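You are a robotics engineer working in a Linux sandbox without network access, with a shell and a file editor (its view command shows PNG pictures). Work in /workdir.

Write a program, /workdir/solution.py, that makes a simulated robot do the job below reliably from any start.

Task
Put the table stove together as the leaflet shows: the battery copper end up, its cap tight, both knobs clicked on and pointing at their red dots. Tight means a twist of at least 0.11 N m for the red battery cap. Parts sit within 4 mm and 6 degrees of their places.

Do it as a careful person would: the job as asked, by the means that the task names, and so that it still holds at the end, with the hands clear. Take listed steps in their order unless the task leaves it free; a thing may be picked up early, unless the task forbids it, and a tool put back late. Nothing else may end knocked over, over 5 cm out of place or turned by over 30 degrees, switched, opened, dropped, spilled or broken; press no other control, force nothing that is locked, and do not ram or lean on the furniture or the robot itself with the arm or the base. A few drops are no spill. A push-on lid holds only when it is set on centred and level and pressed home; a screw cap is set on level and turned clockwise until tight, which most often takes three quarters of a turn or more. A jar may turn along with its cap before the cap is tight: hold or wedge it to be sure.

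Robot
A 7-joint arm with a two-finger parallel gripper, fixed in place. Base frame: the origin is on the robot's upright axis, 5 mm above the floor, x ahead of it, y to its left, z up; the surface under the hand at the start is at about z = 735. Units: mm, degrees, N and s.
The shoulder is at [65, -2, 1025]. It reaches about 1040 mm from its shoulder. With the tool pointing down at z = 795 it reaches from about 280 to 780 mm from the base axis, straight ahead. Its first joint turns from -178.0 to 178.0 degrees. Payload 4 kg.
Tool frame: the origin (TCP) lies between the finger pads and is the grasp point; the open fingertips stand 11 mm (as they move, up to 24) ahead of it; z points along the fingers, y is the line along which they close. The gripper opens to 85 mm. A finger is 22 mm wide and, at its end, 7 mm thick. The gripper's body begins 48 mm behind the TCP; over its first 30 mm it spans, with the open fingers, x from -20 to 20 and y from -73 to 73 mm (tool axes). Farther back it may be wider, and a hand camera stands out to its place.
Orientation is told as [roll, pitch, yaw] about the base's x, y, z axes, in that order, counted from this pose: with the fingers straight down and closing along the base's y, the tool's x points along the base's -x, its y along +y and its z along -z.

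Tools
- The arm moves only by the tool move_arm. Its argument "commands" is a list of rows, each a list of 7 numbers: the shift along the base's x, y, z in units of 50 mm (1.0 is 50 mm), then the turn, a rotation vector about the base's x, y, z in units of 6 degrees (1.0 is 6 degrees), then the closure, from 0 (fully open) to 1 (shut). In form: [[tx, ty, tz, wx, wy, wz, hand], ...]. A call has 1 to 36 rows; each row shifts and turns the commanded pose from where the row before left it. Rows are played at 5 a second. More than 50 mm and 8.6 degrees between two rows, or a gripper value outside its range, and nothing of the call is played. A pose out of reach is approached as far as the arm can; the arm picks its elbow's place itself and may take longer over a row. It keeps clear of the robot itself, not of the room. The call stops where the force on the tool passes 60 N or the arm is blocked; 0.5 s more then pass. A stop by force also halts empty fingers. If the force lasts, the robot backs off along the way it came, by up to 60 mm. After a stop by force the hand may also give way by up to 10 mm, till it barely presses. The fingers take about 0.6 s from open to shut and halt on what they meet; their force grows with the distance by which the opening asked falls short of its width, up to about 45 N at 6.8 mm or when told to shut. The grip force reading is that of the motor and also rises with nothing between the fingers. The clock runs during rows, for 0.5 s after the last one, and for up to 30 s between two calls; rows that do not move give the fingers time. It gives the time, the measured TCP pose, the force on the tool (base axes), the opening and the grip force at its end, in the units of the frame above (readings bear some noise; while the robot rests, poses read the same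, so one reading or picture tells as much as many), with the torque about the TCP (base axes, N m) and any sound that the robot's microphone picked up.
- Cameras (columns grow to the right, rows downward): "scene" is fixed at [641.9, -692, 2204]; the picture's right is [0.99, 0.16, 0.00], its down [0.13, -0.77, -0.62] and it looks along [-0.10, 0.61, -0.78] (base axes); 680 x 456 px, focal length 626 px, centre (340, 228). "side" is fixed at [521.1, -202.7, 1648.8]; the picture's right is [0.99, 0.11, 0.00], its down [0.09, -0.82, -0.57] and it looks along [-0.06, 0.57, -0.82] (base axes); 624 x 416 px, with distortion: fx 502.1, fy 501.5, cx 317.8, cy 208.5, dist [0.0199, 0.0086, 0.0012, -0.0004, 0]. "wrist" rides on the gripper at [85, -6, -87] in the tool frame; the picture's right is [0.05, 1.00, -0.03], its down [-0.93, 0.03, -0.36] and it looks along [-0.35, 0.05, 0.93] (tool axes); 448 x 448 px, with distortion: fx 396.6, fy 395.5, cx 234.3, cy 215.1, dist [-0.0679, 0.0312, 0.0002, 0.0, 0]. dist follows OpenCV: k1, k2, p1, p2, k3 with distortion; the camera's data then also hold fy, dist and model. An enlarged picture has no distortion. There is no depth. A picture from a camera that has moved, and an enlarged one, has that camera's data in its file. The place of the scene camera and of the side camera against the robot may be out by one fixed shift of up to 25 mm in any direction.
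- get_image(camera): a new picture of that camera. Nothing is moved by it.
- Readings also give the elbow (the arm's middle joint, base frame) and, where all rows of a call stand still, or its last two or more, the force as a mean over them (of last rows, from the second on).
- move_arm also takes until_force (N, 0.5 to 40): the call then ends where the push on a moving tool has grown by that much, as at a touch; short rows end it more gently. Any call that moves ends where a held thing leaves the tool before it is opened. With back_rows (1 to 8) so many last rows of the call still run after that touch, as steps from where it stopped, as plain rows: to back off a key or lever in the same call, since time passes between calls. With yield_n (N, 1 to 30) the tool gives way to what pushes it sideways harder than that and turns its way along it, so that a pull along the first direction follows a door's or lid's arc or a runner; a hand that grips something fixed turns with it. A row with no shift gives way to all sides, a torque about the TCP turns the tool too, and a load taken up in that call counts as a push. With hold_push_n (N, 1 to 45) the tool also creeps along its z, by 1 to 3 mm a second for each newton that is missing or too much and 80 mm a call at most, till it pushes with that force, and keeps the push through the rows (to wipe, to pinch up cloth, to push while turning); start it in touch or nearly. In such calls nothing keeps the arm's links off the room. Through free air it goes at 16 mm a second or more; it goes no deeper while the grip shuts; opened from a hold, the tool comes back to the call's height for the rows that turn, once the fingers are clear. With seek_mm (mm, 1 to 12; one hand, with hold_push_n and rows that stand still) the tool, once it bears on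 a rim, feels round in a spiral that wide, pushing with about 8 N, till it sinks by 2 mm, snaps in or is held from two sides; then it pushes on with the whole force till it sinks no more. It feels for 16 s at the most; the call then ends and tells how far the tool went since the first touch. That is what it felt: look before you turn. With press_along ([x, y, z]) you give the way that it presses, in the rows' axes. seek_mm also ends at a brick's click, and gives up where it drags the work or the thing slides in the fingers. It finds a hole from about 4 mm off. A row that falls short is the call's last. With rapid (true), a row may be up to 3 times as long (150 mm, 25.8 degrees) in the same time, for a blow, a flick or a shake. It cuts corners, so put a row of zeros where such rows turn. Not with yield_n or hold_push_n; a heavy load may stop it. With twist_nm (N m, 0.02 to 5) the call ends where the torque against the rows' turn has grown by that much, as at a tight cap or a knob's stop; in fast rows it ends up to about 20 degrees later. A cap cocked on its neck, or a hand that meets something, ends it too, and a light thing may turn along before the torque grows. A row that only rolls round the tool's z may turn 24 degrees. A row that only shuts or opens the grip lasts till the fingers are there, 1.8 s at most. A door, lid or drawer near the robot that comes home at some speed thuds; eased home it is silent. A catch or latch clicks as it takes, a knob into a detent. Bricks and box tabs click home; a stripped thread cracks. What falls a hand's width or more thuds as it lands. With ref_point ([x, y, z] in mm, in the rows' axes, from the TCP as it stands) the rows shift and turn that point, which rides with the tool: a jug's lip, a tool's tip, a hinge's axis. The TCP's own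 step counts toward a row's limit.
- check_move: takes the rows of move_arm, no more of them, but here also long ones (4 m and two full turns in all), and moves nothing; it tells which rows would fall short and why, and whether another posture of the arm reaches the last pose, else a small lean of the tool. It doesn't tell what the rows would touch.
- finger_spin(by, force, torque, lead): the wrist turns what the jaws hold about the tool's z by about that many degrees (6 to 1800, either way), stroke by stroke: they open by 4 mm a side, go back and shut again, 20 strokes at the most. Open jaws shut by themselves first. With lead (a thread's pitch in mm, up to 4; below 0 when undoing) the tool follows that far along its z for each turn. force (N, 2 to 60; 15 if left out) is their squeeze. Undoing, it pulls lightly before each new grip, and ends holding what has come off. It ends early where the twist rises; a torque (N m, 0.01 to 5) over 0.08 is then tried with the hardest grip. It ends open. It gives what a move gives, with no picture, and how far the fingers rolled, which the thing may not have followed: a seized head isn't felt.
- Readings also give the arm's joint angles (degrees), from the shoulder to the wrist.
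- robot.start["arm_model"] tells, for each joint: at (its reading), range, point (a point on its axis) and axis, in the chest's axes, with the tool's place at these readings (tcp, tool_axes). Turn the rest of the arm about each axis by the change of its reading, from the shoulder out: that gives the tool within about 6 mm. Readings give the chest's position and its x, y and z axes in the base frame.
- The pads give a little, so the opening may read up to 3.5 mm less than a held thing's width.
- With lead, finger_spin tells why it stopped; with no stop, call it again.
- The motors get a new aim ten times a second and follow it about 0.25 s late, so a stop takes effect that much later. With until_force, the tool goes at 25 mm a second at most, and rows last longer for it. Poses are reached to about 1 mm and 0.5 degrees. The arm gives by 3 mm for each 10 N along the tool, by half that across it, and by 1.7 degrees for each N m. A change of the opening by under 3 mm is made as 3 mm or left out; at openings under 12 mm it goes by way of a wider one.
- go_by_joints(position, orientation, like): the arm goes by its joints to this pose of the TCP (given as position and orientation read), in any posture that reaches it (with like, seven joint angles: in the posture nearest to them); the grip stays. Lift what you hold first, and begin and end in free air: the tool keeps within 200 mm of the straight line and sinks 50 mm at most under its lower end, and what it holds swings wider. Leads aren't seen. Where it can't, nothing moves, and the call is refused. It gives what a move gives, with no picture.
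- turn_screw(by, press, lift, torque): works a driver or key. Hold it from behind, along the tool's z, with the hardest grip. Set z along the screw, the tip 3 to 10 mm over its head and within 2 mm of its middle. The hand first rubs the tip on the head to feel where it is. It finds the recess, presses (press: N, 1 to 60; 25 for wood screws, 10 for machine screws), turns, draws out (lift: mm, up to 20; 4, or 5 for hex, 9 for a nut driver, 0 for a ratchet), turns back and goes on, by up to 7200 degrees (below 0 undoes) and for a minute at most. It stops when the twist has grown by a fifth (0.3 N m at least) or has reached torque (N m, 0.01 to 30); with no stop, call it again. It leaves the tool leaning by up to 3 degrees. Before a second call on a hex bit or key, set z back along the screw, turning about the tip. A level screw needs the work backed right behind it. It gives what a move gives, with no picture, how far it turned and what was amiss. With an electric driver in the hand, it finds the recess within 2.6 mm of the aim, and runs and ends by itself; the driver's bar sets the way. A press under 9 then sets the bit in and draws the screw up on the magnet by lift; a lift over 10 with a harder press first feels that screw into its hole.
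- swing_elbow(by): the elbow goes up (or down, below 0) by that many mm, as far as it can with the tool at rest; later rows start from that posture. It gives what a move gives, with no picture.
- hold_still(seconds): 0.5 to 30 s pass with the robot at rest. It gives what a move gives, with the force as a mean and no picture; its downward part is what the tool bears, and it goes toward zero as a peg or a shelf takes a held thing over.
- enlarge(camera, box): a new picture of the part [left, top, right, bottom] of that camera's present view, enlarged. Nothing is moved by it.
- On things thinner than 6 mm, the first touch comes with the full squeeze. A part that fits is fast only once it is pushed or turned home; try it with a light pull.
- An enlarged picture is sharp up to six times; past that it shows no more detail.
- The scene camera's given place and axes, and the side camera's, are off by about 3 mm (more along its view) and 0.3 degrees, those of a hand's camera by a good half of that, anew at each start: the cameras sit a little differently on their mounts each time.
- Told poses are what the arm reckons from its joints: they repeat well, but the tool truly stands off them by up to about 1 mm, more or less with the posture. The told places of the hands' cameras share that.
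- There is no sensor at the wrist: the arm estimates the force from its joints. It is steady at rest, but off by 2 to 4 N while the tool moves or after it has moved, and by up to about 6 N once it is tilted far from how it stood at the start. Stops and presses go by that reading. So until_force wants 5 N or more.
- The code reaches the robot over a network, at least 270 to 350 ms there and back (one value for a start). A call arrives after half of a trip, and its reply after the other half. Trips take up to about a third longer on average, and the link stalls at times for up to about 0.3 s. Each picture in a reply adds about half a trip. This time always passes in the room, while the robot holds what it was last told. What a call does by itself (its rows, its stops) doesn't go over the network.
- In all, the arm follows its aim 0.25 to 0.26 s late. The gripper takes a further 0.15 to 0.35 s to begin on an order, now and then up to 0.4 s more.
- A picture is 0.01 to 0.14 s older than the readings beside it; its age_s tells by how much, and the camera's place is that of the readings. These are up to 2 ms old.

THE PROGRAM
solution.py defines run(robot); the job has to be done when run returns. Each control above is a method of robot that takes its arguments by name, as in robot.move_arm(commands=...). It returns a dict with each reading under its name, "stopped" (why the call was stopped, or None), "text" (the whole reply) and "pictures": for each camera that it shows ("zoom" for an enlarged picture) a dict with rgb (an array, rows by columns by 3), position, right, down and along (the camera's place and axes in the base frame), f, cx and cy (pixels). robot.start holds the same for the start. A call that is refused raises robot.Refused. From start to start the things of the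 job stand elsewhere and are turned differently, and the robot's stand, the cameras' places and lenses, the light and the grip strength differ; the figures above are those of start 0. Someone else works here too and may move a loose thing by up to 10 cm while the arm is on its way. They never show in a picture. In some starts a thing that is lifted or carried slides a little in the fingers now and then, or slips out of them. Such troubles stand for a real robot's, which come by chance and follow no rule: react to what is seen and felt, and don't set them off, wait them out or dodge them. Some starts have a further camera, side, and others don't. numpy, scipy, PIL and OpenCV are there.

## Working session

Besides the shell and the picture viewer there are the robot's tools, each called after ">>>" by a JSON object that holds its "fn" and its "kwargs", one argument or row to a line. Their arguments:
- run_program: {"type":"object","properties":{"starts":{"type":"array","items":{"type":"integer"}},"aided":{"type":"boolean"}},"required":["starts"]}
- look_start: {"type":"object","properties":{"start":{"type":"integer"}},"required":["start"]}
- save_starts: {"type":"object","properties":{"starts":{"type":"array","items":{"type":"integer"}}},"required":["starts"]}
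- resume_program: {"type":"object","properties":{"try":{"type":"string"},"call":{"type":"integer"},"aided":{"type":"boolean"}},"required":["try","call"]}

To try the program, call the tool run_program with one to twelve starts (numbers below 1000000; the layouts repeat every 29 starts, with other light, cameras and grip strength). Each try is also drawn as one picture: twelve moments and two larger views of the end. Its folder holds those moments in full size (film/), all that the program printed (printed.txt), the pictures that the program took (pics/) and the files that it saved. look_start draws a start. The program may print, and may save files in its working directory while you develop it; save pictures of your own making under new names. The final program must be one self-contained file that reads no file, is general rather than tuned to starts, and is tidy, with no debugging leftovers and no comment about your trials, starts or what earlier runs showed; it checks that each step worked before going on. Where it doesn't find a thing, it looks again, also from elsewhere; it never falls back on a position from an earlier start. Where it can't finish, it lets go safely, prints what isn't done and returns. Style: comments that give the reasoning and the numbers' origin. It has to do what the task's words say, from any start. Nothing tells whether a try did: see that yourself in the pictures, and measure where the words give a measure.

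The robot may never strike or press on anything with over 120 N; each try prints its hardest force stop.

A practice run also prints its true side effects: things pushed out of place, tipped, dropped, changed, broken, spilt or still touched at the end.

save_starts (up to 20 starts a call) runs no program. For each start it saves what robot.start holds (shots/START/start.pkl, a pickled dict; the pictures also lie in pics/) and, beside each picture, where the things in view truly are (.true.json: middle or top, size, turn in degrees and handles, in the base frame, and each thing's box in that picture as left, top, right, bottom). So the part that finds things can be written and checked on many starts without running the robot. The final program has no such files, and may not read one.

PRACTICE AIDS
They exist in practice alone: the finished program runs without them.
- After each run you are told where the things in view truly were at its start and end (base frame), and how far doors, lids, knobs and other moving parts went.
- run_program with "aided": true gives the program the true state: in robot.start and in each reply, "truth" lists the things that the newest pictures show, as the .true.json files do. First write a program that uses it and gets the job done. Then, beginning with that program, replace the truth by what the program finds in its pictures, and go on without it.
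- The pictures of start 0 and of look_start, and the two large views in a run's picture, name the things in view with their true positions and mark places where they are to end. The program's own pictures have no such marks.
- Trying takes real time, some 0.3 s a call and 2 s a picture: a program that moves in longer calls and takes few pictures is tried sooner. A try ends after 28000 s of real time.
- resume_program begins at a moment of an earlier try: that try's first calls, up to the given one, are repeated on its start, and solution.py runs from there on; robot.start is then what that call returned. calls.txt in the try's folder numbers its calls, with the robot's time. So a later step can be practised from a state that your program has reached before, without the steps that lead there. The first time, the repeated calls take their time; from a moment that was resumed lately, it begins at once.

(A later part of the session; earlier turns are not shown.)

```bash
cd /workdir/dev && cat p4_vision.py; cat hooks.py; cat show.sh tr.sh fl.sh at.sh; ls /workdir; ls /workdir/tries 2>/dev/null | tail -8
```

```text
# ---------------------------------------------------------------- seeing
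# Things are found by sliding their projected edges and colours over a picture,
# and measured by fitting those edges to the picture's own.

BINS = 8            # edge directions told apart in a search
DIRECTIONS = np.arange(BINS) * np.pi / BINS
SEARCH_GRAIN = 0.8  # mm per pixel in a search: 16 pixels across the battery, the thinnest part
CELL = 32           # one projection serves this many pixels each way before perspective spoils it


def camera_pose(picture):
    u, _, vt = np.linalg.svd(np.column_stack([picture["right"], picture["down"], picture["along"]]))
    pose = shift(picture["position"])
    pose[:3, :3] = u @ vt
    return pose


def joined(tiles):
    """One picture from overlapping enlargements that were taken from the same pose."""
    f = tiles[0]["f"]
    lefts = np.array([(-tile["cx"] / tile["f"], -tile["cy"] / tile["f"]) for tile in tiles]) * f
    corners = lefts - lefts.min(0)
    size = (corners.max(0) + len(tiles[0]["rgb"])).astype(int)
    rgb = np.zeros((size[1], size[0], 3), np.uint8)
    for tile, corner in zip(tiles, corners):
        zoom = f / tile["f"]
        placing = np.c_[zoom * np.eye(2), corner + (zoom - 1) / 2]
        cv2.warpAffine(tile["rgb"], placing, tuple(size), rgb, cv2.INTER_LINEAR, cv2.BORDER_TRANSPARENT)
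    return {**tiles[-1], "rgb": rgb, "f": f, "cx": -lefts[:, 0].min(), "cy": -lefts[:, 1].min()}


def colour_classes(rgb):
    """Degrees of DARK, BRASS, RED and GREY. Ratios of channels outlast shadows and colour casts."""
    r, g, b = np.moveaxis(rgb.astype(np.float32), -1, 0)
    brightest = np.maximum(np.maximum(r, g), b)
    red = ramp((r - g - 0.8 * np.maximum(g - b, 0)) / (r + 8), 0.15, 0.28)
    brass = ramp((np.minimum(r, g) - b) / (g + 8), 0.22, 0.38) * (1 - red)
    plain = 1 - np.maximum(red, brass)
    return np.stack([ramp(brightest, 125, 90) * plain, brass, red, ramp(brightest, 35, 65) * plain])


@functools.lru_cache(maxsize=1)
def gradients(view):
    """The picture's slopes per channel, and the least slope that stands out of its grain."""
    smooth = cv2.GaussianBlur(view.rgb.astype(np.float32), (0, 0), 0.9)
    gx, gy = cv2.Sobel(smooth, -1, 1, 0) / 8, cv2.Sobel(smooth, -1, 0, 1) / 8
    return gx, gy, max(0.8, 1.5 * float(np.median(np.sqrt((gx ** 2 + gy ** 2).sum(-1)))))


class View:
    """An undistorted picture with its camera's pose; hand is what of the robot may be in it."""

    def __init__(self, rgb, pose, f, centre, hand):
        self.rgb, self.pose, self.f, self.centre, self.hand = rgb, pose, f, np.asarray(centre), hand
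        self.eye = origin(pose)
        self.size = np.array(rgb.shape[1::-1])
        self._reduced = {}

    def project(self, points):
        local = (points - self.eye) @ self.pose[:3, :3]
        return local[..., :2] / np.maximum(local[..., 2:], 1) * self.f + self.centre

    def depth(self, point):
        return (point - self.eye) @ axis_of(self.pose)

    def ray(self, pixels):
        flat = (np.asarray(pixels) - self.centre) / self.f
        return unit(flat @ self.pose[:3, :2].T + axis_of(self.pose))

    def on_level(self, pixel, z):
        ray = self.ray(pixel)
        return self.eye + ray * (z - self.eye[2]) / min(ray[2], -0.2)

    def shows(self, points, blockers=()):
        pixels = self.project(points)
        shown = ((pixels > 2) & (pixels < self.size - 3)).all(1)
        for thing in (*self.hand, *blockers):
            shown &= ~thing.hides(self.eye, points)
        return shown

    def colours_at(self, points):
        column, row = np.clip(np.round(self.project(points)), 0, self.size - 1).astype(int).T
        return self.rgb[row, column]

    def reduced(self, depth):
        """This view at the search's grain for things that far away."""
        factor = round(depth / self.f / SEARCH_GRAIN * 25 + 0.5) / 25
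        if factor > 0.9:
            return self
        if factor not in self._reduced:
            rgb = cv2.resize(self.rgb, None, fx=factor, fy=factor, interpolation=cv2.INTER_AREA)
            self._reduced[factor] = View(rgb, self.pose, self.f * factor, (self.centre + 0.5) * factor - 0.5, self.hand)
        return self._reduced[factor]

    def evidence(self):
        """For each edge direction, then each colour: every CELL-wide window of its map, by centre pixel."""
        gx, gy, grain = gradients(self)
        xx, yy, xy = ((a * b).sum(-1) for a, b in ((gx, gx), (gy, gy), (gx, gy)))
        slope = np.sqrt(xx + yy)
        # Only ridges count, so that a strong edge is no broader than a faint one.
        strength = ramp(slope, grain, 3 * grain) * (slope > 0.7 * cv2.dilate(slope, np.ones((3, 3))))
        doubled = np.arctan2(2 * xy, xx - yy)
        maps = (strength * ramp(np.cos(doubled - 2 * direction), 0.5, 0.9) for direction in DIRECTIONS)
        maps = (cv2.GaussianBlur(cv2.dilate(m, np.ones((3, 3))), (0, 0), 0.8) for m in maps)
        maps = [(255 * m).astype(np.uint8) for m in itertools.chain(maps, colour_classes(self.rgb))]
        maps = np.pad(maps, ((0, 0), (3 * CELL, 3 * CELL), (3 * CELL, 3 * CELL)))
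        return sliding_window_view(maps, (2 * CELL, 2 * CELL), (1, 2))[..., ::2, ::2]

    def support(self, layers, pixels):
        """The mean evidence for features at these pixels, for every second shift up to CELL each way."""
        column, row = np.clip(np.round(pixels) + 2 * CELL, 0, self.size + 4 * CELL).astype(int).T
        return self.evidence[layers, row, column].sum(0, dtype=np.uint16) / (255 * max(len(pixels), 1))

    def edges_across(self, pixels, normals, reach, keep=7):
        """The picture's edges that cross each normal squarely: offsets in pixels, and strengths."""
        steps = np.arange(-int(reach) - 4, int(reach) + 5)
        tangents = normals[:, ::-1] * [1, -1]
        lines = [(pixels + aside * tangents)[:, None] + steps[:, None] * normals[:, None] for aside in (-1.5, 0, 1.5)]
        *slopes, grain = gradients(self)
        gx, gy = (sum(cv2.remap(g, line.astype(np.float32), None, cv2.INTER_CUBIC) for line in lines) / 3
                  for g in slopes)
        across, along = (norm(gx * d[:, None, :1] + gy * d[:, None, 1:], axis=2) for d in (normals, tangents))
        before, here, after = across[:, :-2], across[:, 1:-1], across[:, 2:]
        offsets = steps[1:-1] + np.clip((before - after) / np.minimum(2 * (before + after - 2 * here), -1e-6), -1, 1)
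        strengths = ((here > before) & (here >= after)) * ramp(along[:, 1:-1] / (here + 1e-6), 0.55, 0.3)
        strengths *= 0.8 * ramp(here, 0.8 * grain, 2 * grain) + 0.2 * ramp(here, grain, 8 * grain)
        best = np.argsort(-strengths / (1 + abs(offsets) / len(steps)), axis=1)[:, :keep]
        return np.take_along_axis(offsets, best, 1), np.take_along_axis(strengths, best, 1)


def edge_equations(view, thing, blockers, reach):
    """How each shown edge point moves across its edge as the thing shifts and turns, and the
    picture's edges near it; lengths in mm at the thing's distance. Also the share that shows."""
    step = np.clip(thing.shape.extent / 14, 0.5, 3.0)
    points, tangents = thing.shape.edges(apply(inverse(thing.pose), view.eye), step)
    points, tangents = apply(thing.pose, points), tangents @ thing.pose[:3, :3].T
    shown = view.shows(points, blockers)
    if shown.sum() < 12:
        return None
    points, tangents = points[shown], tangents[shown]
    pixels = view.project(points)
    normals = unit(view.project(points + 0.01 * tangents) - pixels)[:, ::-1] * [1, -1]
    per_mm = view.f / view.depth(thing.middle)
    shifts = np.stack([((view.project(points + 0.01 * d) - pixels) * normals).sum(1) for d in (X, Y, Z)], 1)
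    shifts /= 0.01 * per_mm
    offsets, strengths = view.edges_across(pixels, normals, reach * per_mm)
    slopes = np.c_[shifts, np.radians(np.cross(points - thing.middle, shifts))]
    return slopes, offsets / per_mm, strengths, shown.mean()


def fit(view, thing, mm, degrees, blockers=(), frame=np.eye(4)):
    """The thing, moved by about mm and degrees (numbers, or one per axis of the frame) onto its edges.

    Chamfers and shadows put like edges a millimetre apart, so each round tries
    many starting points at once in the linearised problem and keeps the best."""
    spread = np.r_[np.broadcast_to(mm, 3), np.broadcast_to(degrees, 3)].astype(float)
    axes = np.kron(np.eye(2), frame[:3, :3])
    prior = axes @ np.diag(spread ** -2) @ axes.T
    sharp = 0.1 + 0.6 * view.depth(thing.middle) / view.f
    doubt = min(3.0, spread[:3].max() + np.radians(spread[3:].max()) * thing.shape.extent / 3)
    random, moved = np.random.default_rng(0), np.zeros(6)
    for scatter, starts in ((doubt, 32), (doubt / 2, 24), (0.6, 24), (0.3, 8), (0, 1)):
        equations = edge_equations(view, thing, blockers, 2.5 * scatter + 3 * sharp)
        if equations is None:
            return Thing(thing.shape, thing.pose, 0.0, 0.0)
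        slopes, offsets, strengths, seen = equations
        count = len(slopes)
        # Starts are drawn so that each moves the edges by about scatter, within the prior.
        stiffness = np.linalg.cholesky(4 * slopes.T @ slopes / count / (scatter + 1e-3) ** 2 + prior)
        trials = random.standard_normal((starts, 6)) @ np.linalg.inv(stiffness)
        trials[0] = 0
        for width in np.geomspace(sharp + scatter / 2, sharp, 6):
            misses = offsets - (trials @ slopes.T)[..., None]
            votes = strengths * np.maximum(1 - (misses / (2.5 * width)) ** 2, 0) ** 2
            chosen = votes.argmax(2)[..., None]
            votes, misses = (np.take_along_axis(a, chosen, 2)[..., 0] for a in (votes, misses))
            # Neighbouring points err together: a whole outline counts as some 100 measurements.
            weighted = (votes * 100 * seen / count / width ** 2)[:, None] * slopes.T
            pull = weighted @ misses[..., None] - ((moved + trials) @ prior)[..., None]
            trials = trials + np.linalg.solve(weighted @ slopes + prior, pull)[..., 0]
        best = np.argmax(votes.mean(1) - 0.004 * (((moved + trials) @ axes / spread) ** 2).sum(1))
        thing = thing.moved(shift(trials[best, :3]) @ turn(trials[best, 3:], thing.middle))
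        moved += trials[best]
    facing = (slopes[:, :3] @ view.pose[:3, :2] @ np.array([np.cos(DIRECTIONS), np.sin(DIRECTIONS)])) ** 4
    weakest = (votes[best] @ facing / facing.sum(0)).min()
    return Thing(thing.shape, thing.pose, votes[best].mean(), seen, colour_match(view, thing, blockers), count, weakest)


def refind(view, thing, mm, degrees, blockers=()):
    """Like fit, but a poor match is also tried from 6 mm to every side."""
    best = fit(view, thing, mm, degrees, blockers)
    if best.quality > 0.55:
        return best
    starts = [thing.moved(shift(turn(side * Z)[:3, 0] * 6)) for side in range(0, 360, 60)]
    return max([best, *(fit(view, start, mm, degrees, blockers) for start in starts)],
               key=lambda found: found.quality * ramp(found.seen, 0, 0.4))


def colour_match(view, thing, blockers):
    spots = apply(thing.pose, thing.shape.spots)
    shown = view.shows(spots, (thing, *blockers))
    if not shown.any():
        return 1.0
    classes = colour_classes(view.colours_at(spots[shown]))
    if 60 < tilt_of(thing.pose) < 120:  # a steel face that stands on edge mirrors the dark room
        classes[GREY] = np.maximum(classes[GREY], 0.7 * classes[DARK])
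    return float(ramp(classes[thing.shape.colours[shown], np.arange(shown.sum())].mean(), 0.3, 0.85))


def attitudes(shape, tilts):
    """Orientations at these tilts, so dense that no edge is more than about 3 mm from the nearest."""
    pitch = np.clip(np.degrees(6 / shape.extent), 6, 20)
    spins = np.arange(0, shape.period or 1, pitch)
    result = []
    for tilt in tilts:
        sides = max(1, int(round(360 * np.sin(np.radians(tilt)) / max(pitch, 12))))
        for side in np.radians(np.arange(sides) * 360 / sides):
            result += [turn(tilt * np.array([np.cos(side), np.sin(side), 0])) @ turn(Z * s) for s in spins]
    return result


def proposals(view, shape, level, tilts):
    """Rough poses of the shape resting at that height, the likeliest first. Level ones have a head start."""
    small = view.reduced(view.depth(view.on_level(view.size / 2, level)))
    cells = [np.array(c) for c in itertools.product(*(range(CELL, n + CELL - 8, 2 * CELL) for n in small.size))]
    found = []
    for number, attitude in enumerate(attitudes(shape, tilts)):
        sample = Thing(shape, attitude @ shift(-shape.middle))
        z, worthwhile = level - sample.foot, []
        for cell in cells:
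            pose = shift(small.on_level(cell, z)) @ sample.pose
            points, tangents, spots, colours = shape.aspect(apply(inverse(pose), small.eye))
            colour = small.support(BINS + colours, small.project(apply(pose, spots)))
            if colour.max() < 0.2:
                continue
            pixels = small.project(apply(pose, points))
            dx, dy = (small.project(apply(pose, points + 0.1 * tangents)) - pixels).T
            doubled = (dy - 1j * dx) ** 2
            layers = np.round(np.angle(doubled) / (2 * np.pi) * BINS).astype(int) % BINS
            lengthwise = (doubled * doubled.sum().conjugate()).real > 0
            score = colour * np.sqrt(np.prod([small.support(layers[some], pixels[some])
                                              for some in (lengthwise, ~lengthwise)], axis=0))
            row, column = np.unravel_index(score.argmax(), score.shape)
            if score[row, column] > 0.06:
                worthwhile.append(cell)
            if score[row, column] > 0.25:
                place = small.on_level(cell + 2 * np.array([column, row]) - CELL, z)
                found.append(Thing(shape, shift(place) @ sample.pose, score[row, column]))
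        # Where the first attitude finds next to nothing, no other will find the thing.
        if number == 0:
            cells = worthwhile
    return sorted(found, key=lambda thing: -thing.quality * (1.15 if thing.pose[2, 2] > 0.999 else 1))


def search(view, shape, level, tilts, allowed=lambda thing: True, blockers=(), places=4):
    """Fitted poses at the likeliest places, the best first. Three attitudes are tried at each."""
    groups = []
    for rough in proposals(view, shape, level, tilts)[:3000]:
        group = next((g for g in groups if norm(g[0].middle - rough.middle) < shape.extent), None)
        if group is None and len(groups) < places and allowed(rough):
            groups.append([rough])
        elif group and len(group) < 3 and rough.quality > 0.8 * group[0].quality \
                and all(norm(rough.pose[:3, :3] - other.pose[:3, :3]) > 0.4 for other in group):
            group.append(rough)
    found = [max((fit(view, rough, (4, 4, 7), 10, blockers) for rough in group), key=standing) for group in groups]
    return sorted(filter(allowed, found), key=standing, reverse=True)


def printed_points(first, second):
    """Points in space where two views show the same detail of a print."""
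    sift = cv2.SIFT_create(2000)
    (keys, looks), (other_keys, other_looks) = (sift.detectAndCompute(view.rgb, None) for view in (first, second))
    pairs = cv2.BFMatcher(cv2.NORM_L2, crossCheck=True).match(looks, other_looks)
    a = first.ray([keys[pair.queryIdx].pt for pair in pairs])
    b = second.ray([other_keys[pair.trainIdx].pt for pair in pairs])
    across, base = np.cross(a, b), second.eye - first.eye
    length = (np.cross(base, b) * across).sum(1) / np.maximum((across ** 2).sum(1), 1e-12)
    meeting = (abs(unit(across) @ base) < 2) & (length > 200) & (length < 1200)
    return (first.eye + a * length[:, None])[meeting]


def ledge_beside(view, thing, height, others):
    """A slab of that height behind the plainest straight edge within a finger's room of the thing, or None."""
    reach = int(thing.shape.radius) + 25
    top = shift([*thing.middle[:2], thing.foot + height])
    ticks = np.arange(-reach, reach + 1)
    points = apply(top, np.stack(np.meshgrid(ticks, ticks, [0]), -1).reshape(-1, 3))
    ground = points + (points - view.eye) * height / (view.eye[2] - points[0, 2])
    free = cv2.erode(view.shows(ground, [thing, *others]).reshape(len(ticks), -1).astype(np.uint8), np.ones((5, 5)))
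    plan = np.where(free[..., None], view.colours_at(points).reshape(*free.shape, 3), np.nan)
    best, ledge = 0.4, None
    for side in range(0, 360, 3):
        turning = cv2.getRotationMatrix2D((reach, reach), side, 1)
        half = cv2.warpAffine(plan, turning, free.shape, borderValue=[np.nan] * 3)[:, reach:]
        # Less the slope on either side, so that soft shadows don't count; 12 grey levels are well over the grain.
        steps = np.clip((1.5 * (half[:, 4:-2] - half[:, 2:-4]) - 0.5 * (half[:, 6:] - half[:, :-6])) / 12, -1, 1)
        shares = abs(np.nansum(steps, 0) / (np.isfinite(steps).sum(0) + 10)).max(1)
        if shares.max() > best:
            slab = Box(GREY, (shares.argmax() + 3, -reach, -height), (2 * reach, reach, 0), side)
            best, ledge = shares.max(), Thing(Shape("ledge", [slab], 360), top)
    return ledge


def standing(thing):
    """Rank among rival fits. Any straight edge looks like a disc seen edge on, so edges of every direction
    have to match; a part of a thing proves less than the whole; and most things lie level."""
    edges = min(thing.quality, 1.3 * thing.weakest)
    return edges * thing.coloured * ramp(thing.seen, 0.1, 0.8) - 0.03 * ramp(tilt_of(thing.pose), 0, 30)


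def explained(thing):
    """Rank among attitudes of one thing. A plain face fits a detailed one too, but explains fewer of its edges."""
    return thing.points * (standing(thing) - 0.4)


def true_way_up(view, thing, blockers):
    """A lid's brim looks the same either way up. Only the faint edges of its plug tell that it is upside down."""
    if not thing.shape.name.endswith("lid"):
        return thing
    flipped = Thing(thing.shape, thing.pose @ turn(180 * X, 0.7 * thing.shape.height * Z))   # about the brim's middle
    return max(thing, fit(view, flipped, 2, 3, blockers), key=lambda found: found.points * (found.quality - 1 / 3))






# ======================= DEV HOOKS
import pickle, sys, time, traceback
np.set_printoptions(precision=1, suppress=True, linewidth=200)
_LOG = dict(views=[], fits=[], calls=[]); _S = dict(n=0, truth=[], depth=0, t=0)
_NAME = {'iron pot stand': 'pot stand', 'stove knob': 'knob', 'red battery cap': 'battery cap'}
_call = Arm.call
def _hcall(self, control, **a):
    _S['n'] += 1
    p0 = self.pose
    r = _call(self, control, **a)
    _LOG['calls'].append((_S['n'], control, a, p0, self.pose, self.gap))
    if r.get('truth'): _S['truth'] = r['truth']
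    if control != 'enlarge':
        _S['t'] = r.get('time_s', 0)
        extra = {k: v for k, v in r.items() if k not in _KEYS and 'allow' not in k and 'stopped' not in k and k != 'mean force'}
        opts = {k: v for k, v in a.items() if k != 'commands'}
        print(f"   #{_S['n']} {r.get('time_s')} {control[:6]} n{len(a.get('commands', []))} {opts or ''} p{r.get('position')} o{r.get('orientation')} F{r.get('force')} T{r.get('torque')} g{r.get('finger_gap')}/{r.get('gripper_force')} j{np.round(self.joints).astype(int)[[2, 5, 6]]} {r['stopped'] or ''} {extra or ''}")
    return r
_KEYS = ['stopped', 'text', 'time_s', 'position', 'orientation', 'force', 'torque', 'finger_gap', 'gripper_force', 'joint angles', 'elbow', 'chest position', 'chest axes', 'pictures', 'arm_model', 'truth']
Arm.call = _hcall
_view = Arm.view
def _hview(self, picture):
    v = _view(self, picture); v.no = len(_LOG['views'])
    _LOG['views'].append(dict(png=cv2.imencode('.png', v.rgb)[1], pose=v.pose, f=v.f, centre=v.centre, tool=self.pose, gap=self.gap, call=_S['n'], truth=_S['truth']))
    if globals().get('CAPTRUTH'): print('  cap', [(x['centre'], x['yaw']) for x in _S['truth'] if x['name'] in ('red battery cap', 'table stove')])
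    return v
Arm.view = _hview
def _say(tag, view, prior, t):
    tr = [x for x in _S['truth'] if _NAME.get(x['name'], x['name']) == t.shape.name]
    e = ''
    if tr:
        x = min(tr, key=lambda x: norm(t.middle - x['centre'])); e = f"err{t.middle - x['centre']} truetilt {x['tilt']}"
    d = '' if prior is None else f"d{t.middle - prior.middle} {turn_vector(t.pose @ inverse(prior.pose))}"
    print(f"  v{view.no} {tag} {t.shape.name} q{t.quality:.2f} s{t.seen:.2f} c{t.coloured:.1f} at{t.middle} tilt {tilt_of(t.pose):.1f} {d} {e}")
    _LOG['fits'].append(dict(view=view.no, tag=tag, name=t.shape.name, pose=t.pose, prior=None if prior is None else prior.pose, q=t.quality, h=t.shape.height))
_fit = fit
def fit(view, thing, *a, **k):
    t = _fit(view, thing, *a, **k)
    f = sys._getframe(1)
    while f.f_code.co_name.startswith('<') or f.f_code.co_name == 'refind': f = f.f_back
    if not _S['depth'] and f.f_code.co_name not in ('find_stove', 'calibrate') and not (a[1:2] == ((3, 6, 1),) and t.quality < .42): _say(f.f_code.co_name, view, thing, t)
    return t
_search = search
def search(view, *a, **k):
    _S['depth'] += 1
    try: found = _search(view, *a, **k)
    finally: _S['depth'] -= 1
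    if view.size[0] < 500:
        for t in found[:2]: _say('search', view, None, t)
    return found
def _wrap(cls, name, after=None):
    if not hasattr(cls, name): return
    f = getattr(cls, name)
    def g(self, *a, **k):
        t0 = time.process_time()
        print(f"> {name}", *[getattr(x, 'name', '') for x in a[:1]], f"#{_S['n']}")
        r = f(self, *a, **k)
        if after: after(self, r, time.process_time() - t0, *a)
        return r
    setattr(cls, name, g)
_wrap(Table, 'find_stove', lambda s, r, t, *a: print('  stove', origin(s.stove), round(heading(s.stove[:, 0]), 1), f'{t:.1f}s'))
_wrap(Table, 'measure_stove', lambda s, r, t, *a: print('  stove', origin(s.stove), round(heading(s.stove[:, 0]), 1), 'scale %.4f level %.1f' % (s.scale, s.level), [x for x in _S['truth'] if x['name'] == 'table stove']))
_wrap(Table, 'list_parts', lambda s, r, t, *a: print(f'  {len(s.loose)} parts {t:.1f}s', [(x.shape.name, x.middle.round().tolist(), round(float(x.quality), 2), round(tilt_of(x.pose))) for x in s.loose]))
_wrap(Fitter, 'plan', lambda s, r, t, part, *a: print(f'  plan {t:.1f}s', r and ('cost %.2f' % r[0].cost, 'width %.1f' % r[0].width, 'lean pick %.0f drop %.0f' % (180 - tilt_of(part.pose @ r[0].tool), 180 - tilt_of(r[1] @ r[0].tool)), origin(r[0].tool))))
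for _n in ('do', 'set_aside', 'screw_tight'): _wrap(Fitter, _n)
_wrap(Arm, 'calibrate', lambda s, r, t: print('  calib', s.camera_error))
_wrap(Table, 'find_leaflet', lambda s, r, t: (_LOG.update(leaflet=s.leaflet and (s.leaflet.pose, s.leaflet.shape.solids[0].low, s.leaflet.shape.solids[0].high)), print('  leaflet', s.leaflet and (s.leaflet.middle, s.leaflet.shape.solids[0].high - s.leaflet.shape.solids[0].low))))
_run = run
def run(robot):
    try:
        globals().get('experiment', _run)(robot)
    except Exception:
        print(traceback.format_exc())
    _LOG['truth'] = _S['truth']; _LOG['truth0'] = robot.start.get('truth')
    pickle.dump(_LOG, open('log.pkl', 'wb'))
    print(' ' * 2700 + '\n', f"END calls {_S['n']} t {_S['t']} cpu {time.process_time():.0f} mem {__import__('resource').getrusage(0).ru_maxrss//1024}")
#!/bin/bash
# show.sh run-glob [grep pattern]
sed -e "s/stopped in row \([0-9]*\): the force on the tool changed.*/STOP\1/" -e "s/{'mean force': \[[^]]*\]}//" -e "s/{'until_force': 7.0}/UF/" -e 's/move_a //' -e 's/, / /g' /workdir/runs/$1/printed.txt | grep -E "${2:-.}" | cut -c1-${3:-170}
#!/bin/bash
# tr.sh run-number [max lines]: troubles per start
for d in /workdir/runs/$1_*; do echo "== $(basename $d) $(tail -1 $d/printed.txt | tr -s ' ')"; awk '/^   #/{n=$1} /^[A-Za-z]/{print n, $0}' $d/printed.txt | cut -c1-140 | head -${2:-8}; done
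#!/bin/bash
# fl.sh run : plans and tilts in short
for d in /workdir/runs/$1*; do echo "== $(basename $d)"; awk '/^   #/{n=$1} /^[A-Za-z]/{print n, substr($0,1,90)} /^  plan/{p=$0} / pick .* q[0-9]/{match($0,/ tilt [0-9.]*/); t=substr($0,RSTART,RLENGTH); match($0,/truetilt.*/); tt=substr($0,RSTART,RLENGTH); split(tt,a," "); match(p,/lean pick [0-9]* drop [0-9]*/); if (a[2]>30 && n!=m) print n, " ", $3,$4,$5, t, tt, substr(p,RSTART,RLENGTH); m=n}' $d/printed.txt; done
#!/bin/bash
# at.sh run from to [width]
./show.sh $1 . ${4:-170} | awk -v a=$2 -v b=$3 '/^   #/{n=substr($1,2)+0} n>=a && n<=b'
__pycache__
dev
pics
runs
shots
solution.py
start0
```

```bash
cd /workdir/dev && cat p5_arm.py p7_grip.py; cat p3_kit.py
```

```text
# ---------------------------------------------------------------- the arm

DOWN = np.diag([-1.0, 1, -1, 1])    # the tool's axes at orientation [0, 0, 0]
ROW_MM, ROW_DEGREES = 45.0, 8.0     # just inside what move_arm allows for a row
TOUCH = 7.0                         # N; the force reading wanders by up to 4 N in motion
MAST = 126.0                        # from the shoulder, the heading of the robot's own camera mast

Posture = collections.namedtuple("Posture", "wrist swivel bend roll")


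class Trouble(Exception):
    """Something went wrong that a fresh look and another attempt may mend."""


class Arm:
    """Moves the tool by poses, and takes pictures with the wrist camera."""

    def __init__(self, robot):
        self.robot = robot
        self.read(robot.start)
        self.aim = self.pose    # what the next row starts from; a tool in contact stands off it
        self.opening = FULL_GAP
        self.heard = ""
        model, wrist = robot.start["arm_model"], robot.start["pictures"]["wrist"]
        joints = np.array([*model["point"], model["tcp"]])
        self.shoulder = robot.start["chest position"] + joints[0] * [1, 1, 0]
        self.upper_arm, self.forearm, self.hand_length = norm(np.diff(joints[1::2], axis=0), axis=1)
        self.span = self.upper_arm + self.forearm - 6   # keeps the elbow bent by 15 degrees
        self.mount = inverse(self.pose) @ camera_pose(wrist)
        self.f, self.centre = wrist["f"], np.array([wrist["cx"], wrist["cy"]])
        self.frame = len(wrist["rgb"])
        self.camera_error = np.zeros(3)     # told place less true place, in the tool's axes

    def read(self, reply):
        self.pose = shift(reply["position"])
        self.pose[:3, :3] = Rotation.from_euler("xyz", reply["orientation"], degrees=True).as_matrix()
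        self.pose = self.pose @ DOWN
        self.gap, self.joints = reply["finger_gap"], reply["joint angles"]

    def call(self, control, **arguments):
        try:
            reply = getattr(self.robot, control)(**arguments)
        except self.robot.Refused as refusal:
            raise Trouble(f"{control} was refused ({refusal})") from None
        if "position" in reply:
            self.read(reply)
        self.heard += f" {reply.get('heard', '')}"
        return reply

    def posture(self, pose):
        """With the elbow up: the wrist as seen from the shoulder, and the angles of its three joints."""
        wrist = origin(pose) - self.hand_length * axis_of(pose) - self.shoulder
        length = min(norm(wrist), self.span)
        ahead = unit(wrist)
        cosine = min((self.forearm ** 2 + length ** 2 - self.upper_arm ** 2) / (2 * self.forearm * length), 1)
        forearm = cosine * ahead - np.sqrt(max(1 - cosine ** 2, 0)) * unit(Z - ahead[2] * ahead)
        aside = unit(np.cross(Z, wrist))
        swivel = heading([np.cross(aside, forearm), aside] @ axis_of(pose))
        x, y, z = forearm @ pose[:3, :3]
        return Posture(wrist, swivel, heading((z, np.hypot(x, y))), heading((x, y)))

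    def strain(self, pose):
        """0 for an easy pose, 1 or 2 near a limit of the arm, infinite beyond it."""
        wrist, swivel, bend, roll = self.posture(pose)
        # Bend and roll end at 117 and 175 degrees; a straight wrist is singular; the pedestal takes up 230 mm.
        margins = np.array([(self.span - norm(wrist)) / 12, (norm(wrist[:2]) - 230) / 60,
                            (111 - bend) / 18, (bend - 12) / 15, (168 - abs(roll)) / 20])
        if margins.min() < 0:
            return np.inf
        # Swivelled past a right angle the wrist may flip over; near the mast the elbow has to give way.
        return float(ramp(margins, 1, 0) ** 2 @ [1, 1, 2, 1, 1] + 2 * ramp(abs(swivel), 60, 110) ** 2
                     + 2 * ramp(heading(wrist), MAST - 50, MAST - 15) ** 2)

    def drawn_in(self, pose):
        """The pose, drawn in as far as the arm's length demands, and lowered where the mast's head overhangs."""
        wrist = self.posture(pose).wrist
        height = min(wrist[2], 330 + 25 * max(MAST - 50 - heading(wrist), 0))   # the head begins at 450
        excess = norm(wrist[:2]) - np.sqrt(self.span ** 2 - height ** 2)
        return shift((height - wrist[2]) * Z - max(excess, 0) * unit(wrist * [1, 1, 0])) @ pose

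    def way(self, start, goal, step=ROW_MM):
        """Poses a row apart on the straight way. The hand rolls round the side that the last joint allows."""
        offset = origin(goal) - origin(start)
        lean = turn_vector(swing(axis_of(start), axis_of(goal)))

        def poses(roll):
            count = int(max(norm(offset) / step, np.hypot(norm(lean), roll) / ROW_DEGREES)) + 1
            return [shift(s * offset) @ turn(s * lean, origin(start)) @ start @ turn(s * roll * Z)
                    for s in np.linspace(0, 1, count + 1)]

        short = turn_vector(inverse(turn(lean) @ start) @ goal)[2]
        last_joint = np.unwrap([self.posture(pose).roll for pose in poses(short)], period=360)
        return poses(short + 360 * round(last_joint[-1] / 360))[1:]

    def move(self, *goals, step=ROW_MM, pause=1, **options):
        """Through the goals in straight legs, then some still rows to settle. Ends at any stop."""
        path = [self.aim]
        for goal in goals:
            path += self.way(path[-1], goal, step)
        path += path[-1:] * pause
        rows = [[*(origin(b) - origin(a)) / 50, *turn_vector(b @ inverse(a)) / 6, 1 - self.opening / FULL_GAP]
                for a, b in itertools.pairwise(path)]
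        for first in range(0, len(rows), 36):
            reply = self.call("move_arm", commands=np.array(rows[first:first + 36]).tolist(), **options)
            self.aim = self.pose if reply["stopped"] else path[:first + 37][-1]
            if reply["stopped"]:
                break
        return reply

    def go(self, *goals, **options):
        """A move through free air, which nothing should stop."""
        # A held push leaves the robot's own aim deeper than it tells, so the next move ends short.
        for legs in (goals, goals[-1:]):
            if stopped := self.move(*legs, **options)["stopped"]:
                raise Trouble(f"the arm {stopped}")
            self.aim = self.pose
            if norm(origin(self.pose) - origin(goals[-1])) < 8:
                return
        raise Trouble("the arm can't reach its goal")

    def set_opening(self, opening):
        self.opening = float(np.clip(opening, 0, FULL_GAP))
        return self.move()

    def picture(self, corner, side):
        box = [int(v) for v in (*corner, *np.add(corner, side))]
        return self.call("enlarge", camera="wrist", box=box)["pictures"]["zoom"]

    def view(self, picture):
        fingers = Thing(finger_shape(round(self.gap)), self.pose)
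        centre = np.array([picture["cx"], picture["cy"]]) - 0.5     # told from the corner of the first pixel
        pose = shift(-self.pose[:3, :3] @ self.camera_error) @ camera_pose(picture)
        return View(picture["rgb"], pose, picture["f"], centre, [fingers])

    def calibrate(self):
        """The camera sits up to some 6 mm off its told place. Where it sees the pads tells by how much."""
        self.set_opening(45)
        pads = Thing(pad_shape(self.gap), self.pose)
        view = self.look(pads.outline, 6)
        view.hand = []
        starts = [pads.moved(shift(self.pose[:3, :3] @ offset)) for offset in itertools.product((-3, 3), repeat=3)]
        seen = max((fit(view, start, 4, 0.2) for start in starts), key=lambda found: found.quality)
        if seen.quality > 0.5:
            self.camera_error += (seen.middle - pads.middle) @ self.pose[:3, :3]

    def look(self, points, margin):
        """The view from here, enlarged so that it just holds the points with a margin in mm."""
        local = apply(inverse(self.pose @ self.mount), points)
        pixels = local[:, :2] / local[:, 2:] * self.f + self.centre
        low, high = np.clip([pixels.min(0), pixels.max(0)], 0, self.frame)
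        side = int(np.clip((high - low).max() + 2 * margin * self.f / local[:, 2].mean(), self.frame / 6, self.frame))
        return self.view(self.picture(np.clip((low + high - side) // 2, 0, self.frame - side), side))

    def panorama(self, zoom):
        """The whole view from here, that many times as sharp: joined from enlarged tiles."""
        side = self.frame // zoom + 8
        corners = itertools.product(np.linspace(0, self.frame - side, zoom).round(), repeat=2)
        return self.view(joined([self.picture(corner, side) for corner in corners]))

    def aimed(self, point, distance, attitude):
        """The tool pose with that attitude whose camera looks at the point from that far."""
        camera = attitude @ self.mount
        return shift(point - distance * axis_of(camera) - origin(camera)) @ attitude


# ---------------------------------------------------------------- choosing a grip

SIDE_ROOM = 6.0     # between each pad and the part on the way in: twice the error of a close look
TIP_ROOM = 2.2      # under the fingertips


@dataclass(eq=False)
class Grip:
    tool: np.ndarray    # in the part's frame
    width: float
    cost: float = 0.0

    @property
    def opening(self):
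        return min(self.width + 2 * SIDE_ROOM, FULL_GAP)

    def too_low(self, pose, floor):
        """By how much the hand lacks room over the floor when the part has that pose."""
        # Shutting brings the fingertips forward, and the pads give by up to 3 mm.
        corners = np.vstack([hand_corners(round(gap)) for gap in (self.width - 3, self.opening)])
        room = np.where(corners[:, 2] > -45, TIP_ROOM, MAT_HEIGHT + 6)
        return (floor + room - apply(pose @ self.tool, corners)[:, 2]).max()


def grips(table, part):
    """Every way in which the arm can take the part as it lies. The hand may lean in the plane of its pads."""
    for hold in holds(part.shape, table.scale):
        for yaw, lean in itertools.product(range(0, 360, hold.period), range(-180, 180, 6)):
            tool = turn(yaw * Z) @ hold.tool @ turn(lean * Y)
            up, from_top = (part.pose @ tool)[2, :3], tool[2, 2] < -0.7
            if up[2] > -0.45 or hold.shoulder and not from_top:
                continue
            # A leaning pad takes the part nearer to its lower corner.
            aside = np.clip(14 * (tool[2, 0] if hold.shoulder else up[0]), -5, 5)
            grip = Grip(tool @ shift([aside, 0, hold.bite - fingertip(hold.width - 3)]), hold.width)
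            back = max(0, grip.too_low(part.pose, part.foot) / -up[2])
            if from_top:    # nor may the tips pass the shoulder, or the part's underside, where its seat will be
                back = max(back, grip.too_low(np.eye(4), hold.shoulder) / -tool[2, 2])
            grip.tool = grip.tool @ shift(-back * Z)
            grip.cost = hold.cost + table.awkwardness(part.pose @ grip.tool) / 2 + abs(lean) / 60 + back / 5
            if back < hold.bite + 1 and grip.cost < np.inf:
                yield grip


def best_transfer(table, part, goals):
    """The least cost, with its grip and goal, that leaves the hand room at both ends; infinite if none does.

    goals(grip) yields the poses in which the part may end, each with a cost."""
    arm, options = table.arm, []
    for grip in grips(table, part):
        roll = arm.posture(part.pose @ grip.tool).roll
        for goal, cost in goals(grip):
            rolling = abs(roll - arm.joints[6]) + abs(arm.posture(goal @ grip.tool).roll - roll)
            options.append((grip.cost + cost + table.awkwardness(goal @ grip.tool) + rolling / 600, grip, goal))

    @functools.cache
    def at_start(grip):
        # What looks like a board's edge may be a shadow's, so it doesn't rule a grip out.
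        pose = part.pose @ grip.tool
        room = hand_room(pose, grip.opening, table.ledge) if table.ledge else np.inf
        return table.crowding(pose, grip.opening, part) + 5 * ramp(room, 4, -3)

    best, least = (None, None), np.inf
    for cost, grip, goal in sorted(options, key=lambda option: option[0]):
        if cost >= least:
            break
        if cost + at_start(grip) < least:
            # Raised, so that the seat right under the fingertips doesn't count as crowding.
            cost += at_start(grip) + table.crowding(shift(8 * Z) @ goal @ grip.tool, grip.opening, part)
            if cost < least:
                best, least = (grip, goal), cost
    return least, *best


# ---------------------------------------------------------------- the stove and its parts
# Dimensions are measured from close pictures of a middle-sized stove. A real
# one is a few percent larger or smaller, all of its parts by the same factor.

BURNER_X, BURNER_Y = 74.1, 28.5     # stove frame: origin amid the top, y away from the knobs
SPINDLE_X, SPINDLE_Y = 44.5, -81.6  # each red dot lies straight along +y from its spindle
WELL_X, WELL_Y = 118.7, -74.0
BODY_HEIGHT = 59.0
MAT_HEIGHT = 9.7                    # the draining boards on which most parts lie


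def catalogue(scale):
    """Every shape of the job at the given size, by name."""
    def lathe(colour, *outline, smooth=()):
        return Lathe(colour, outline, smooth, scale)

    def box(colour, low, high, yaw=0):
        return Box(colour, low, high, yaw, scale)

    def peg(colour, r, low, high, chamfer):
        return lathe(colour, (0, low), (r, low), (r, high - chamfer), (r - chamfer, high), (0, high))

    def rod(colour, r, low, high):
        return lathe(colour, (0, low), (r, low), (r, high), (0, high))

    shapes = [
        Shape("body", [box(GREY, (-153, -113, -BODY_HEIGHT), (153, 113, 0)),
                       box(BRASS, (153, 45, -55), (165, 70, -30))], 360),
        Shape("boss", [peg(GREY, 19, 0, 9.5, 1.9), peg(BRASS, 7.6, 9.5, 20.9, 1.9)]),
        Shape("spindle", [peg(BRASS, 2.85, 0, 11, 0.95)]),
        Shape("well", [lathe(DARK, (8.5, 0), (10.3, 0), (10.3, 11.5), (8.5, 11.5), smooth=[0])]),
        Shape("drip bowl", [lathe(GREY, (20.1, 0), (44.8, 0), (49.05, 14.2), (46.5, 14.2),
                                  (40.9, 2.8), (20.1, 2.8))]),
        # The leaflet's view from above has the prongs on the stove's diagonals.
        Shape("pot stand", [lathe(DARK, (51.3, 0), (58.9, 0), (58.9, 8), (51.3, 8))]
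              + [box(DARK, (inner, -2.4, low), (58.8, 2.4, high), yaw) for yaw in (45, 135, 225, 315)
                 for inner, low, high in ((52.2, 8, 55.3), (19.3, 46.5, 55.3))], 90),
        # The white pointer lies along +y. The bar's rounded edges show a little inside its true size.
        Shape("knob", [lathe(DARK, (3.4, 0), (16.25, 0), (16.25, 9.95), (14.27, 12.25), (0, 12.25), (0, 11), (3.4, 11),
                             smooth=[6]),
                       box(DARK, (-5.5, -14.3, 12.25), (5.5, 14.3, 23.4)),
                       box(GREY, (-1.58, 1.77, 24.39), (1.58, 13.5, 24.4))], 360),
        Shape("battery", [rod(DARK, 6.66, 0, 32.3), rod(BRASS, 6.66, 32.3, 46.4), rod(GREY, 2.5, 46.4, 48)]),
        Shape("battery cap", [lathe(RED, (11, 0), (14.58, 0), (14.58, 16.9), (14.24, 16.9), (14.24, 18.95),
                                    (12.35, 20.9), (0, 20.9), (0, 17.5), (11, 17.5), smooth=[3, 8])]),
    ]
    for size, r in (("large", 26.65), ("small", 20.95)):
        step, bore, brim = r - 7.1, r - 6.45, r + 0.75
        shapes += [
            Shape(f"{size} burner head", [lathe(GREY, (8.2, 0), (r, 0), (r, 13), (r - 0.6, 13.6), (step, 13.6),
                                                (step, 17.2), (step - 1.2, 18.4), (8.2, 18.4))]),
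            Shape(f"{size} flame ring", [lathe(BRASS, (bore, 0), (r, 0), (r, 10.8), (r - 0.6, 11.4), (bore, 11.4))]),
            Shape(f"{size} burner lid", [lathe(DARK, (0, 0), (step - 1.9, 0), (step, 1.9), (step, 6.1), (brim, 6.1),
                                               (brim, 12.65), (r - 0.3, 13.7), (0, 13.7), smooth=[6])]),
        ]
    return {shape.name: shape for shape in shapes}


@dataclass
class Hold:
    """A way to grip a part."""

    tool: np.ndarray    # the tool's axes at the middle of the contact, in the part's frame
    width: float
    bite: float         # how far the fingertips may reach past that middle
    period: int = 15    # the hold recurs this often round the part
    cost: float = 0.0
    shoulder: float = 0.0   # the height up to which the part is too wide to go between the fingers


def holds(shape, scale):
    def across(z, bite, cost=0.0):
        return Hold(shift(z * scale * Z) @ DOWN, 2 * shape.radius, bite, cost=cost)

    # The bowl is too wide for the jaws and is taken by its wall, which slants by 22.5 degrees.
    wall = shift(scale * np.array([0, 46.3, 10.5])) @ turn(-22.5 * X) @ DOWN
    floor = shift(scale * np.array([0, 33, 1.4])) @ DOWN
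    prong = turn(45 * Z) @ shift(scale * np.array([49, 0, 47])) @ DOWN
    bar = shift(18 * scale * Z) @ turn(90 * Z) @ DOWN
    return {
        "bowl": [Hold(wall, 3.5, 5), Hold(wall @ turn(180 * Z), 3.5, 5), Hold(floor, 26 * scale, 4, cost=9)],
        # With the stand's middle on the camera's side, all of it shows while it is held.
        "stand": [Hold(prong, 5, 12, 90), Hold(prong @ turn(180 * Z), 5, 12, 90, cost=1.5)],
        "head": [across(7, 4.5)],
        "ring": [across(6, 3.5)],
        "lid": [across(9.5, 4), Hold(shift(Z) @ DOWN, 2 * shape.radius - 15.7 * scale, 2.5, cost=9)],
        "knob": [Hold(bar, 11.1 * scale, 4, 180, shoulder=9.5 * scale), across(6, 3.5, cost=1.5)],
        "battery": [across(41, 5)],
        "cap": [across(12, 5), across(15.5, 3.5, cost=1.5)],
    }[shape.name.split()[-1]]


@dataclass(frozen=True)
class Seat:
    """A place on the stove for one shape."""

    name: str
    x: float
    y: float
    z: float = 0.0
    mate: "Seat" = None     # what the part is centred on
    entry: float = 0.0      # how far above its place the part first meets that mate
    proud: float = 0.0      # how far above its place the hand can set it down without force


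def burner(size, x):
    boss = Seat("boss", x, BURNER_Y)
    bowl = Seat("drip bowl", x, BURNER_Y, 0, boss, 9.5)
    head = Seat(f"{size} burner head", x, BURNER_Y, 9.5, boss, 11.4)
    ring = Seat(f"{size} flame ring", x, BURNER_Y, 23.1, head, 4.8)
    lid = Seat(f"{size} burner lid", x, BURNER_Y, 28.4, ring, 6.1)
    return [boss, bowl, head, ring, lid, Seat("pot stand", x, BURNER_Y, 0, bowl, 14.2)]


BURNERS = burner("large", -BURNER_X), burner("small", BURNER_X)
WELL = Seat("well", WELL_X, WELL_Y)
KNOBS = [Seat("knob", x, SPINDLE_Y, 1, Seat("spindle", x, SPINDLE_Y), 10, 2) for x in (-SPINDLE_X, SPINDLE_X)]
BATTERY = Seat("battery", WELL_X, WELL_Y, -29, WELL, 40.5, 7)   # the fingers end at the rim; it slides home
CAP = Seat("battery cap", WELL_X, WELL_Y, 2.1, WELL, 17, 7)     # the thread draws it home
BARE_STOVE = [Seat("body", 0, 0), WELL, *(stack[0] for stack in BURNERS), *(knob.mate for knob in KNOBS)]
# The leaflet's order: bowls, heads, rings, lids and stands in pairs, then knobs, battery and cap.
STEPS = [*itertools.chain(*zip(BURNERS[0][1:], BURNERS[1][1:])), *KNOBS, BATTERY, CAP]


# ---------------------------------------------------------------- the hand

FULL_GAP = 85.0


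def fingertip(gap):
    """How far the tips stand ahead of the TCP: 11 mm open, 24 shut, on the arc of a 57.5 mm link."""
    return np.sqrt(57.5 ** 2 - (gap / 2 - 5.5) ** 2) - 33.2


@functools.cache
def hand_shape(gap):
    """The hand as boxes in the tool frame, the two pads and their backs first."""
    tip, half = fingertip(gap), gap / 2
    boxes = [((-wide, side * inner, tip - back), (wide, side * outer, tip - front))
             for wide, inner, outer, back, front in (
                 (11, half, half + 7, 38, 0), (9, half + 7, half + 13, 38, 5),
                 (14, half, half + 27, 55, 35), (20, 0, 56 + gap / 5, 115, 55))
             for side in (-1, 1)]
    boxes += [((-42, -45, -330), (42, 45, -85)),    # palm and wrist
              ((-60, -18, -118), (-36, 18, -72)),   # cable box
              ((55, -22, -125), (100, 22, -70)),    # camera
              ((36, -46, -170), (74, 46, -125))]    # the wrist's own camera housing
    return Shape("hand", [Box(DARK, *corners) for corners in boxes], 360)


@functools.cache
def hand_corners(gap):
    return np.vstack([box.corners() for box in hand_shape(gap).solids])


def hand_room(pose, gap, thing):
    """The distance between the hand and the thing, up to 25 mm."""
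    hand = Thing(hand_shape(round(gap)), pose)
    return min(hand.distance(thing.outline[::2]).min(), thing.distance(apply(pose, hand_corners(round(gap)))).min())


def pad_shape(gap):
    """The two pads as they look, each a rubber skin on a metal plate."""
    tip, half = fingertip(gap), gap / 2
    layers = [Box(DARK, (-10.5, side * (half + inner), tip - 38.2), (11.1, side * (half + outer), tip - short))
              for side in (-1, 1) for inner, outer, short in ((-0.2, 1.4, 2.5), (1.4, 6.5, 4.3))]
    return Shape("pads", layers, 360)


def footprint_shape(gap):
    """What lies right ahead of the two fingertips."""
    tip, half = fingertip(gap), gap / 2
    return Shape("footprint", [Box(DARK, (-7, side * half, tip), (7, side * (half + 7), tip + 10))
                               for side in (-1, 1)], 360)


@functools.cache
def finger_shape(gap):
    """What of the hand its own camera can see."""
    return Shape("fingers", hand_shape(gap).solids[:8], 360)
```

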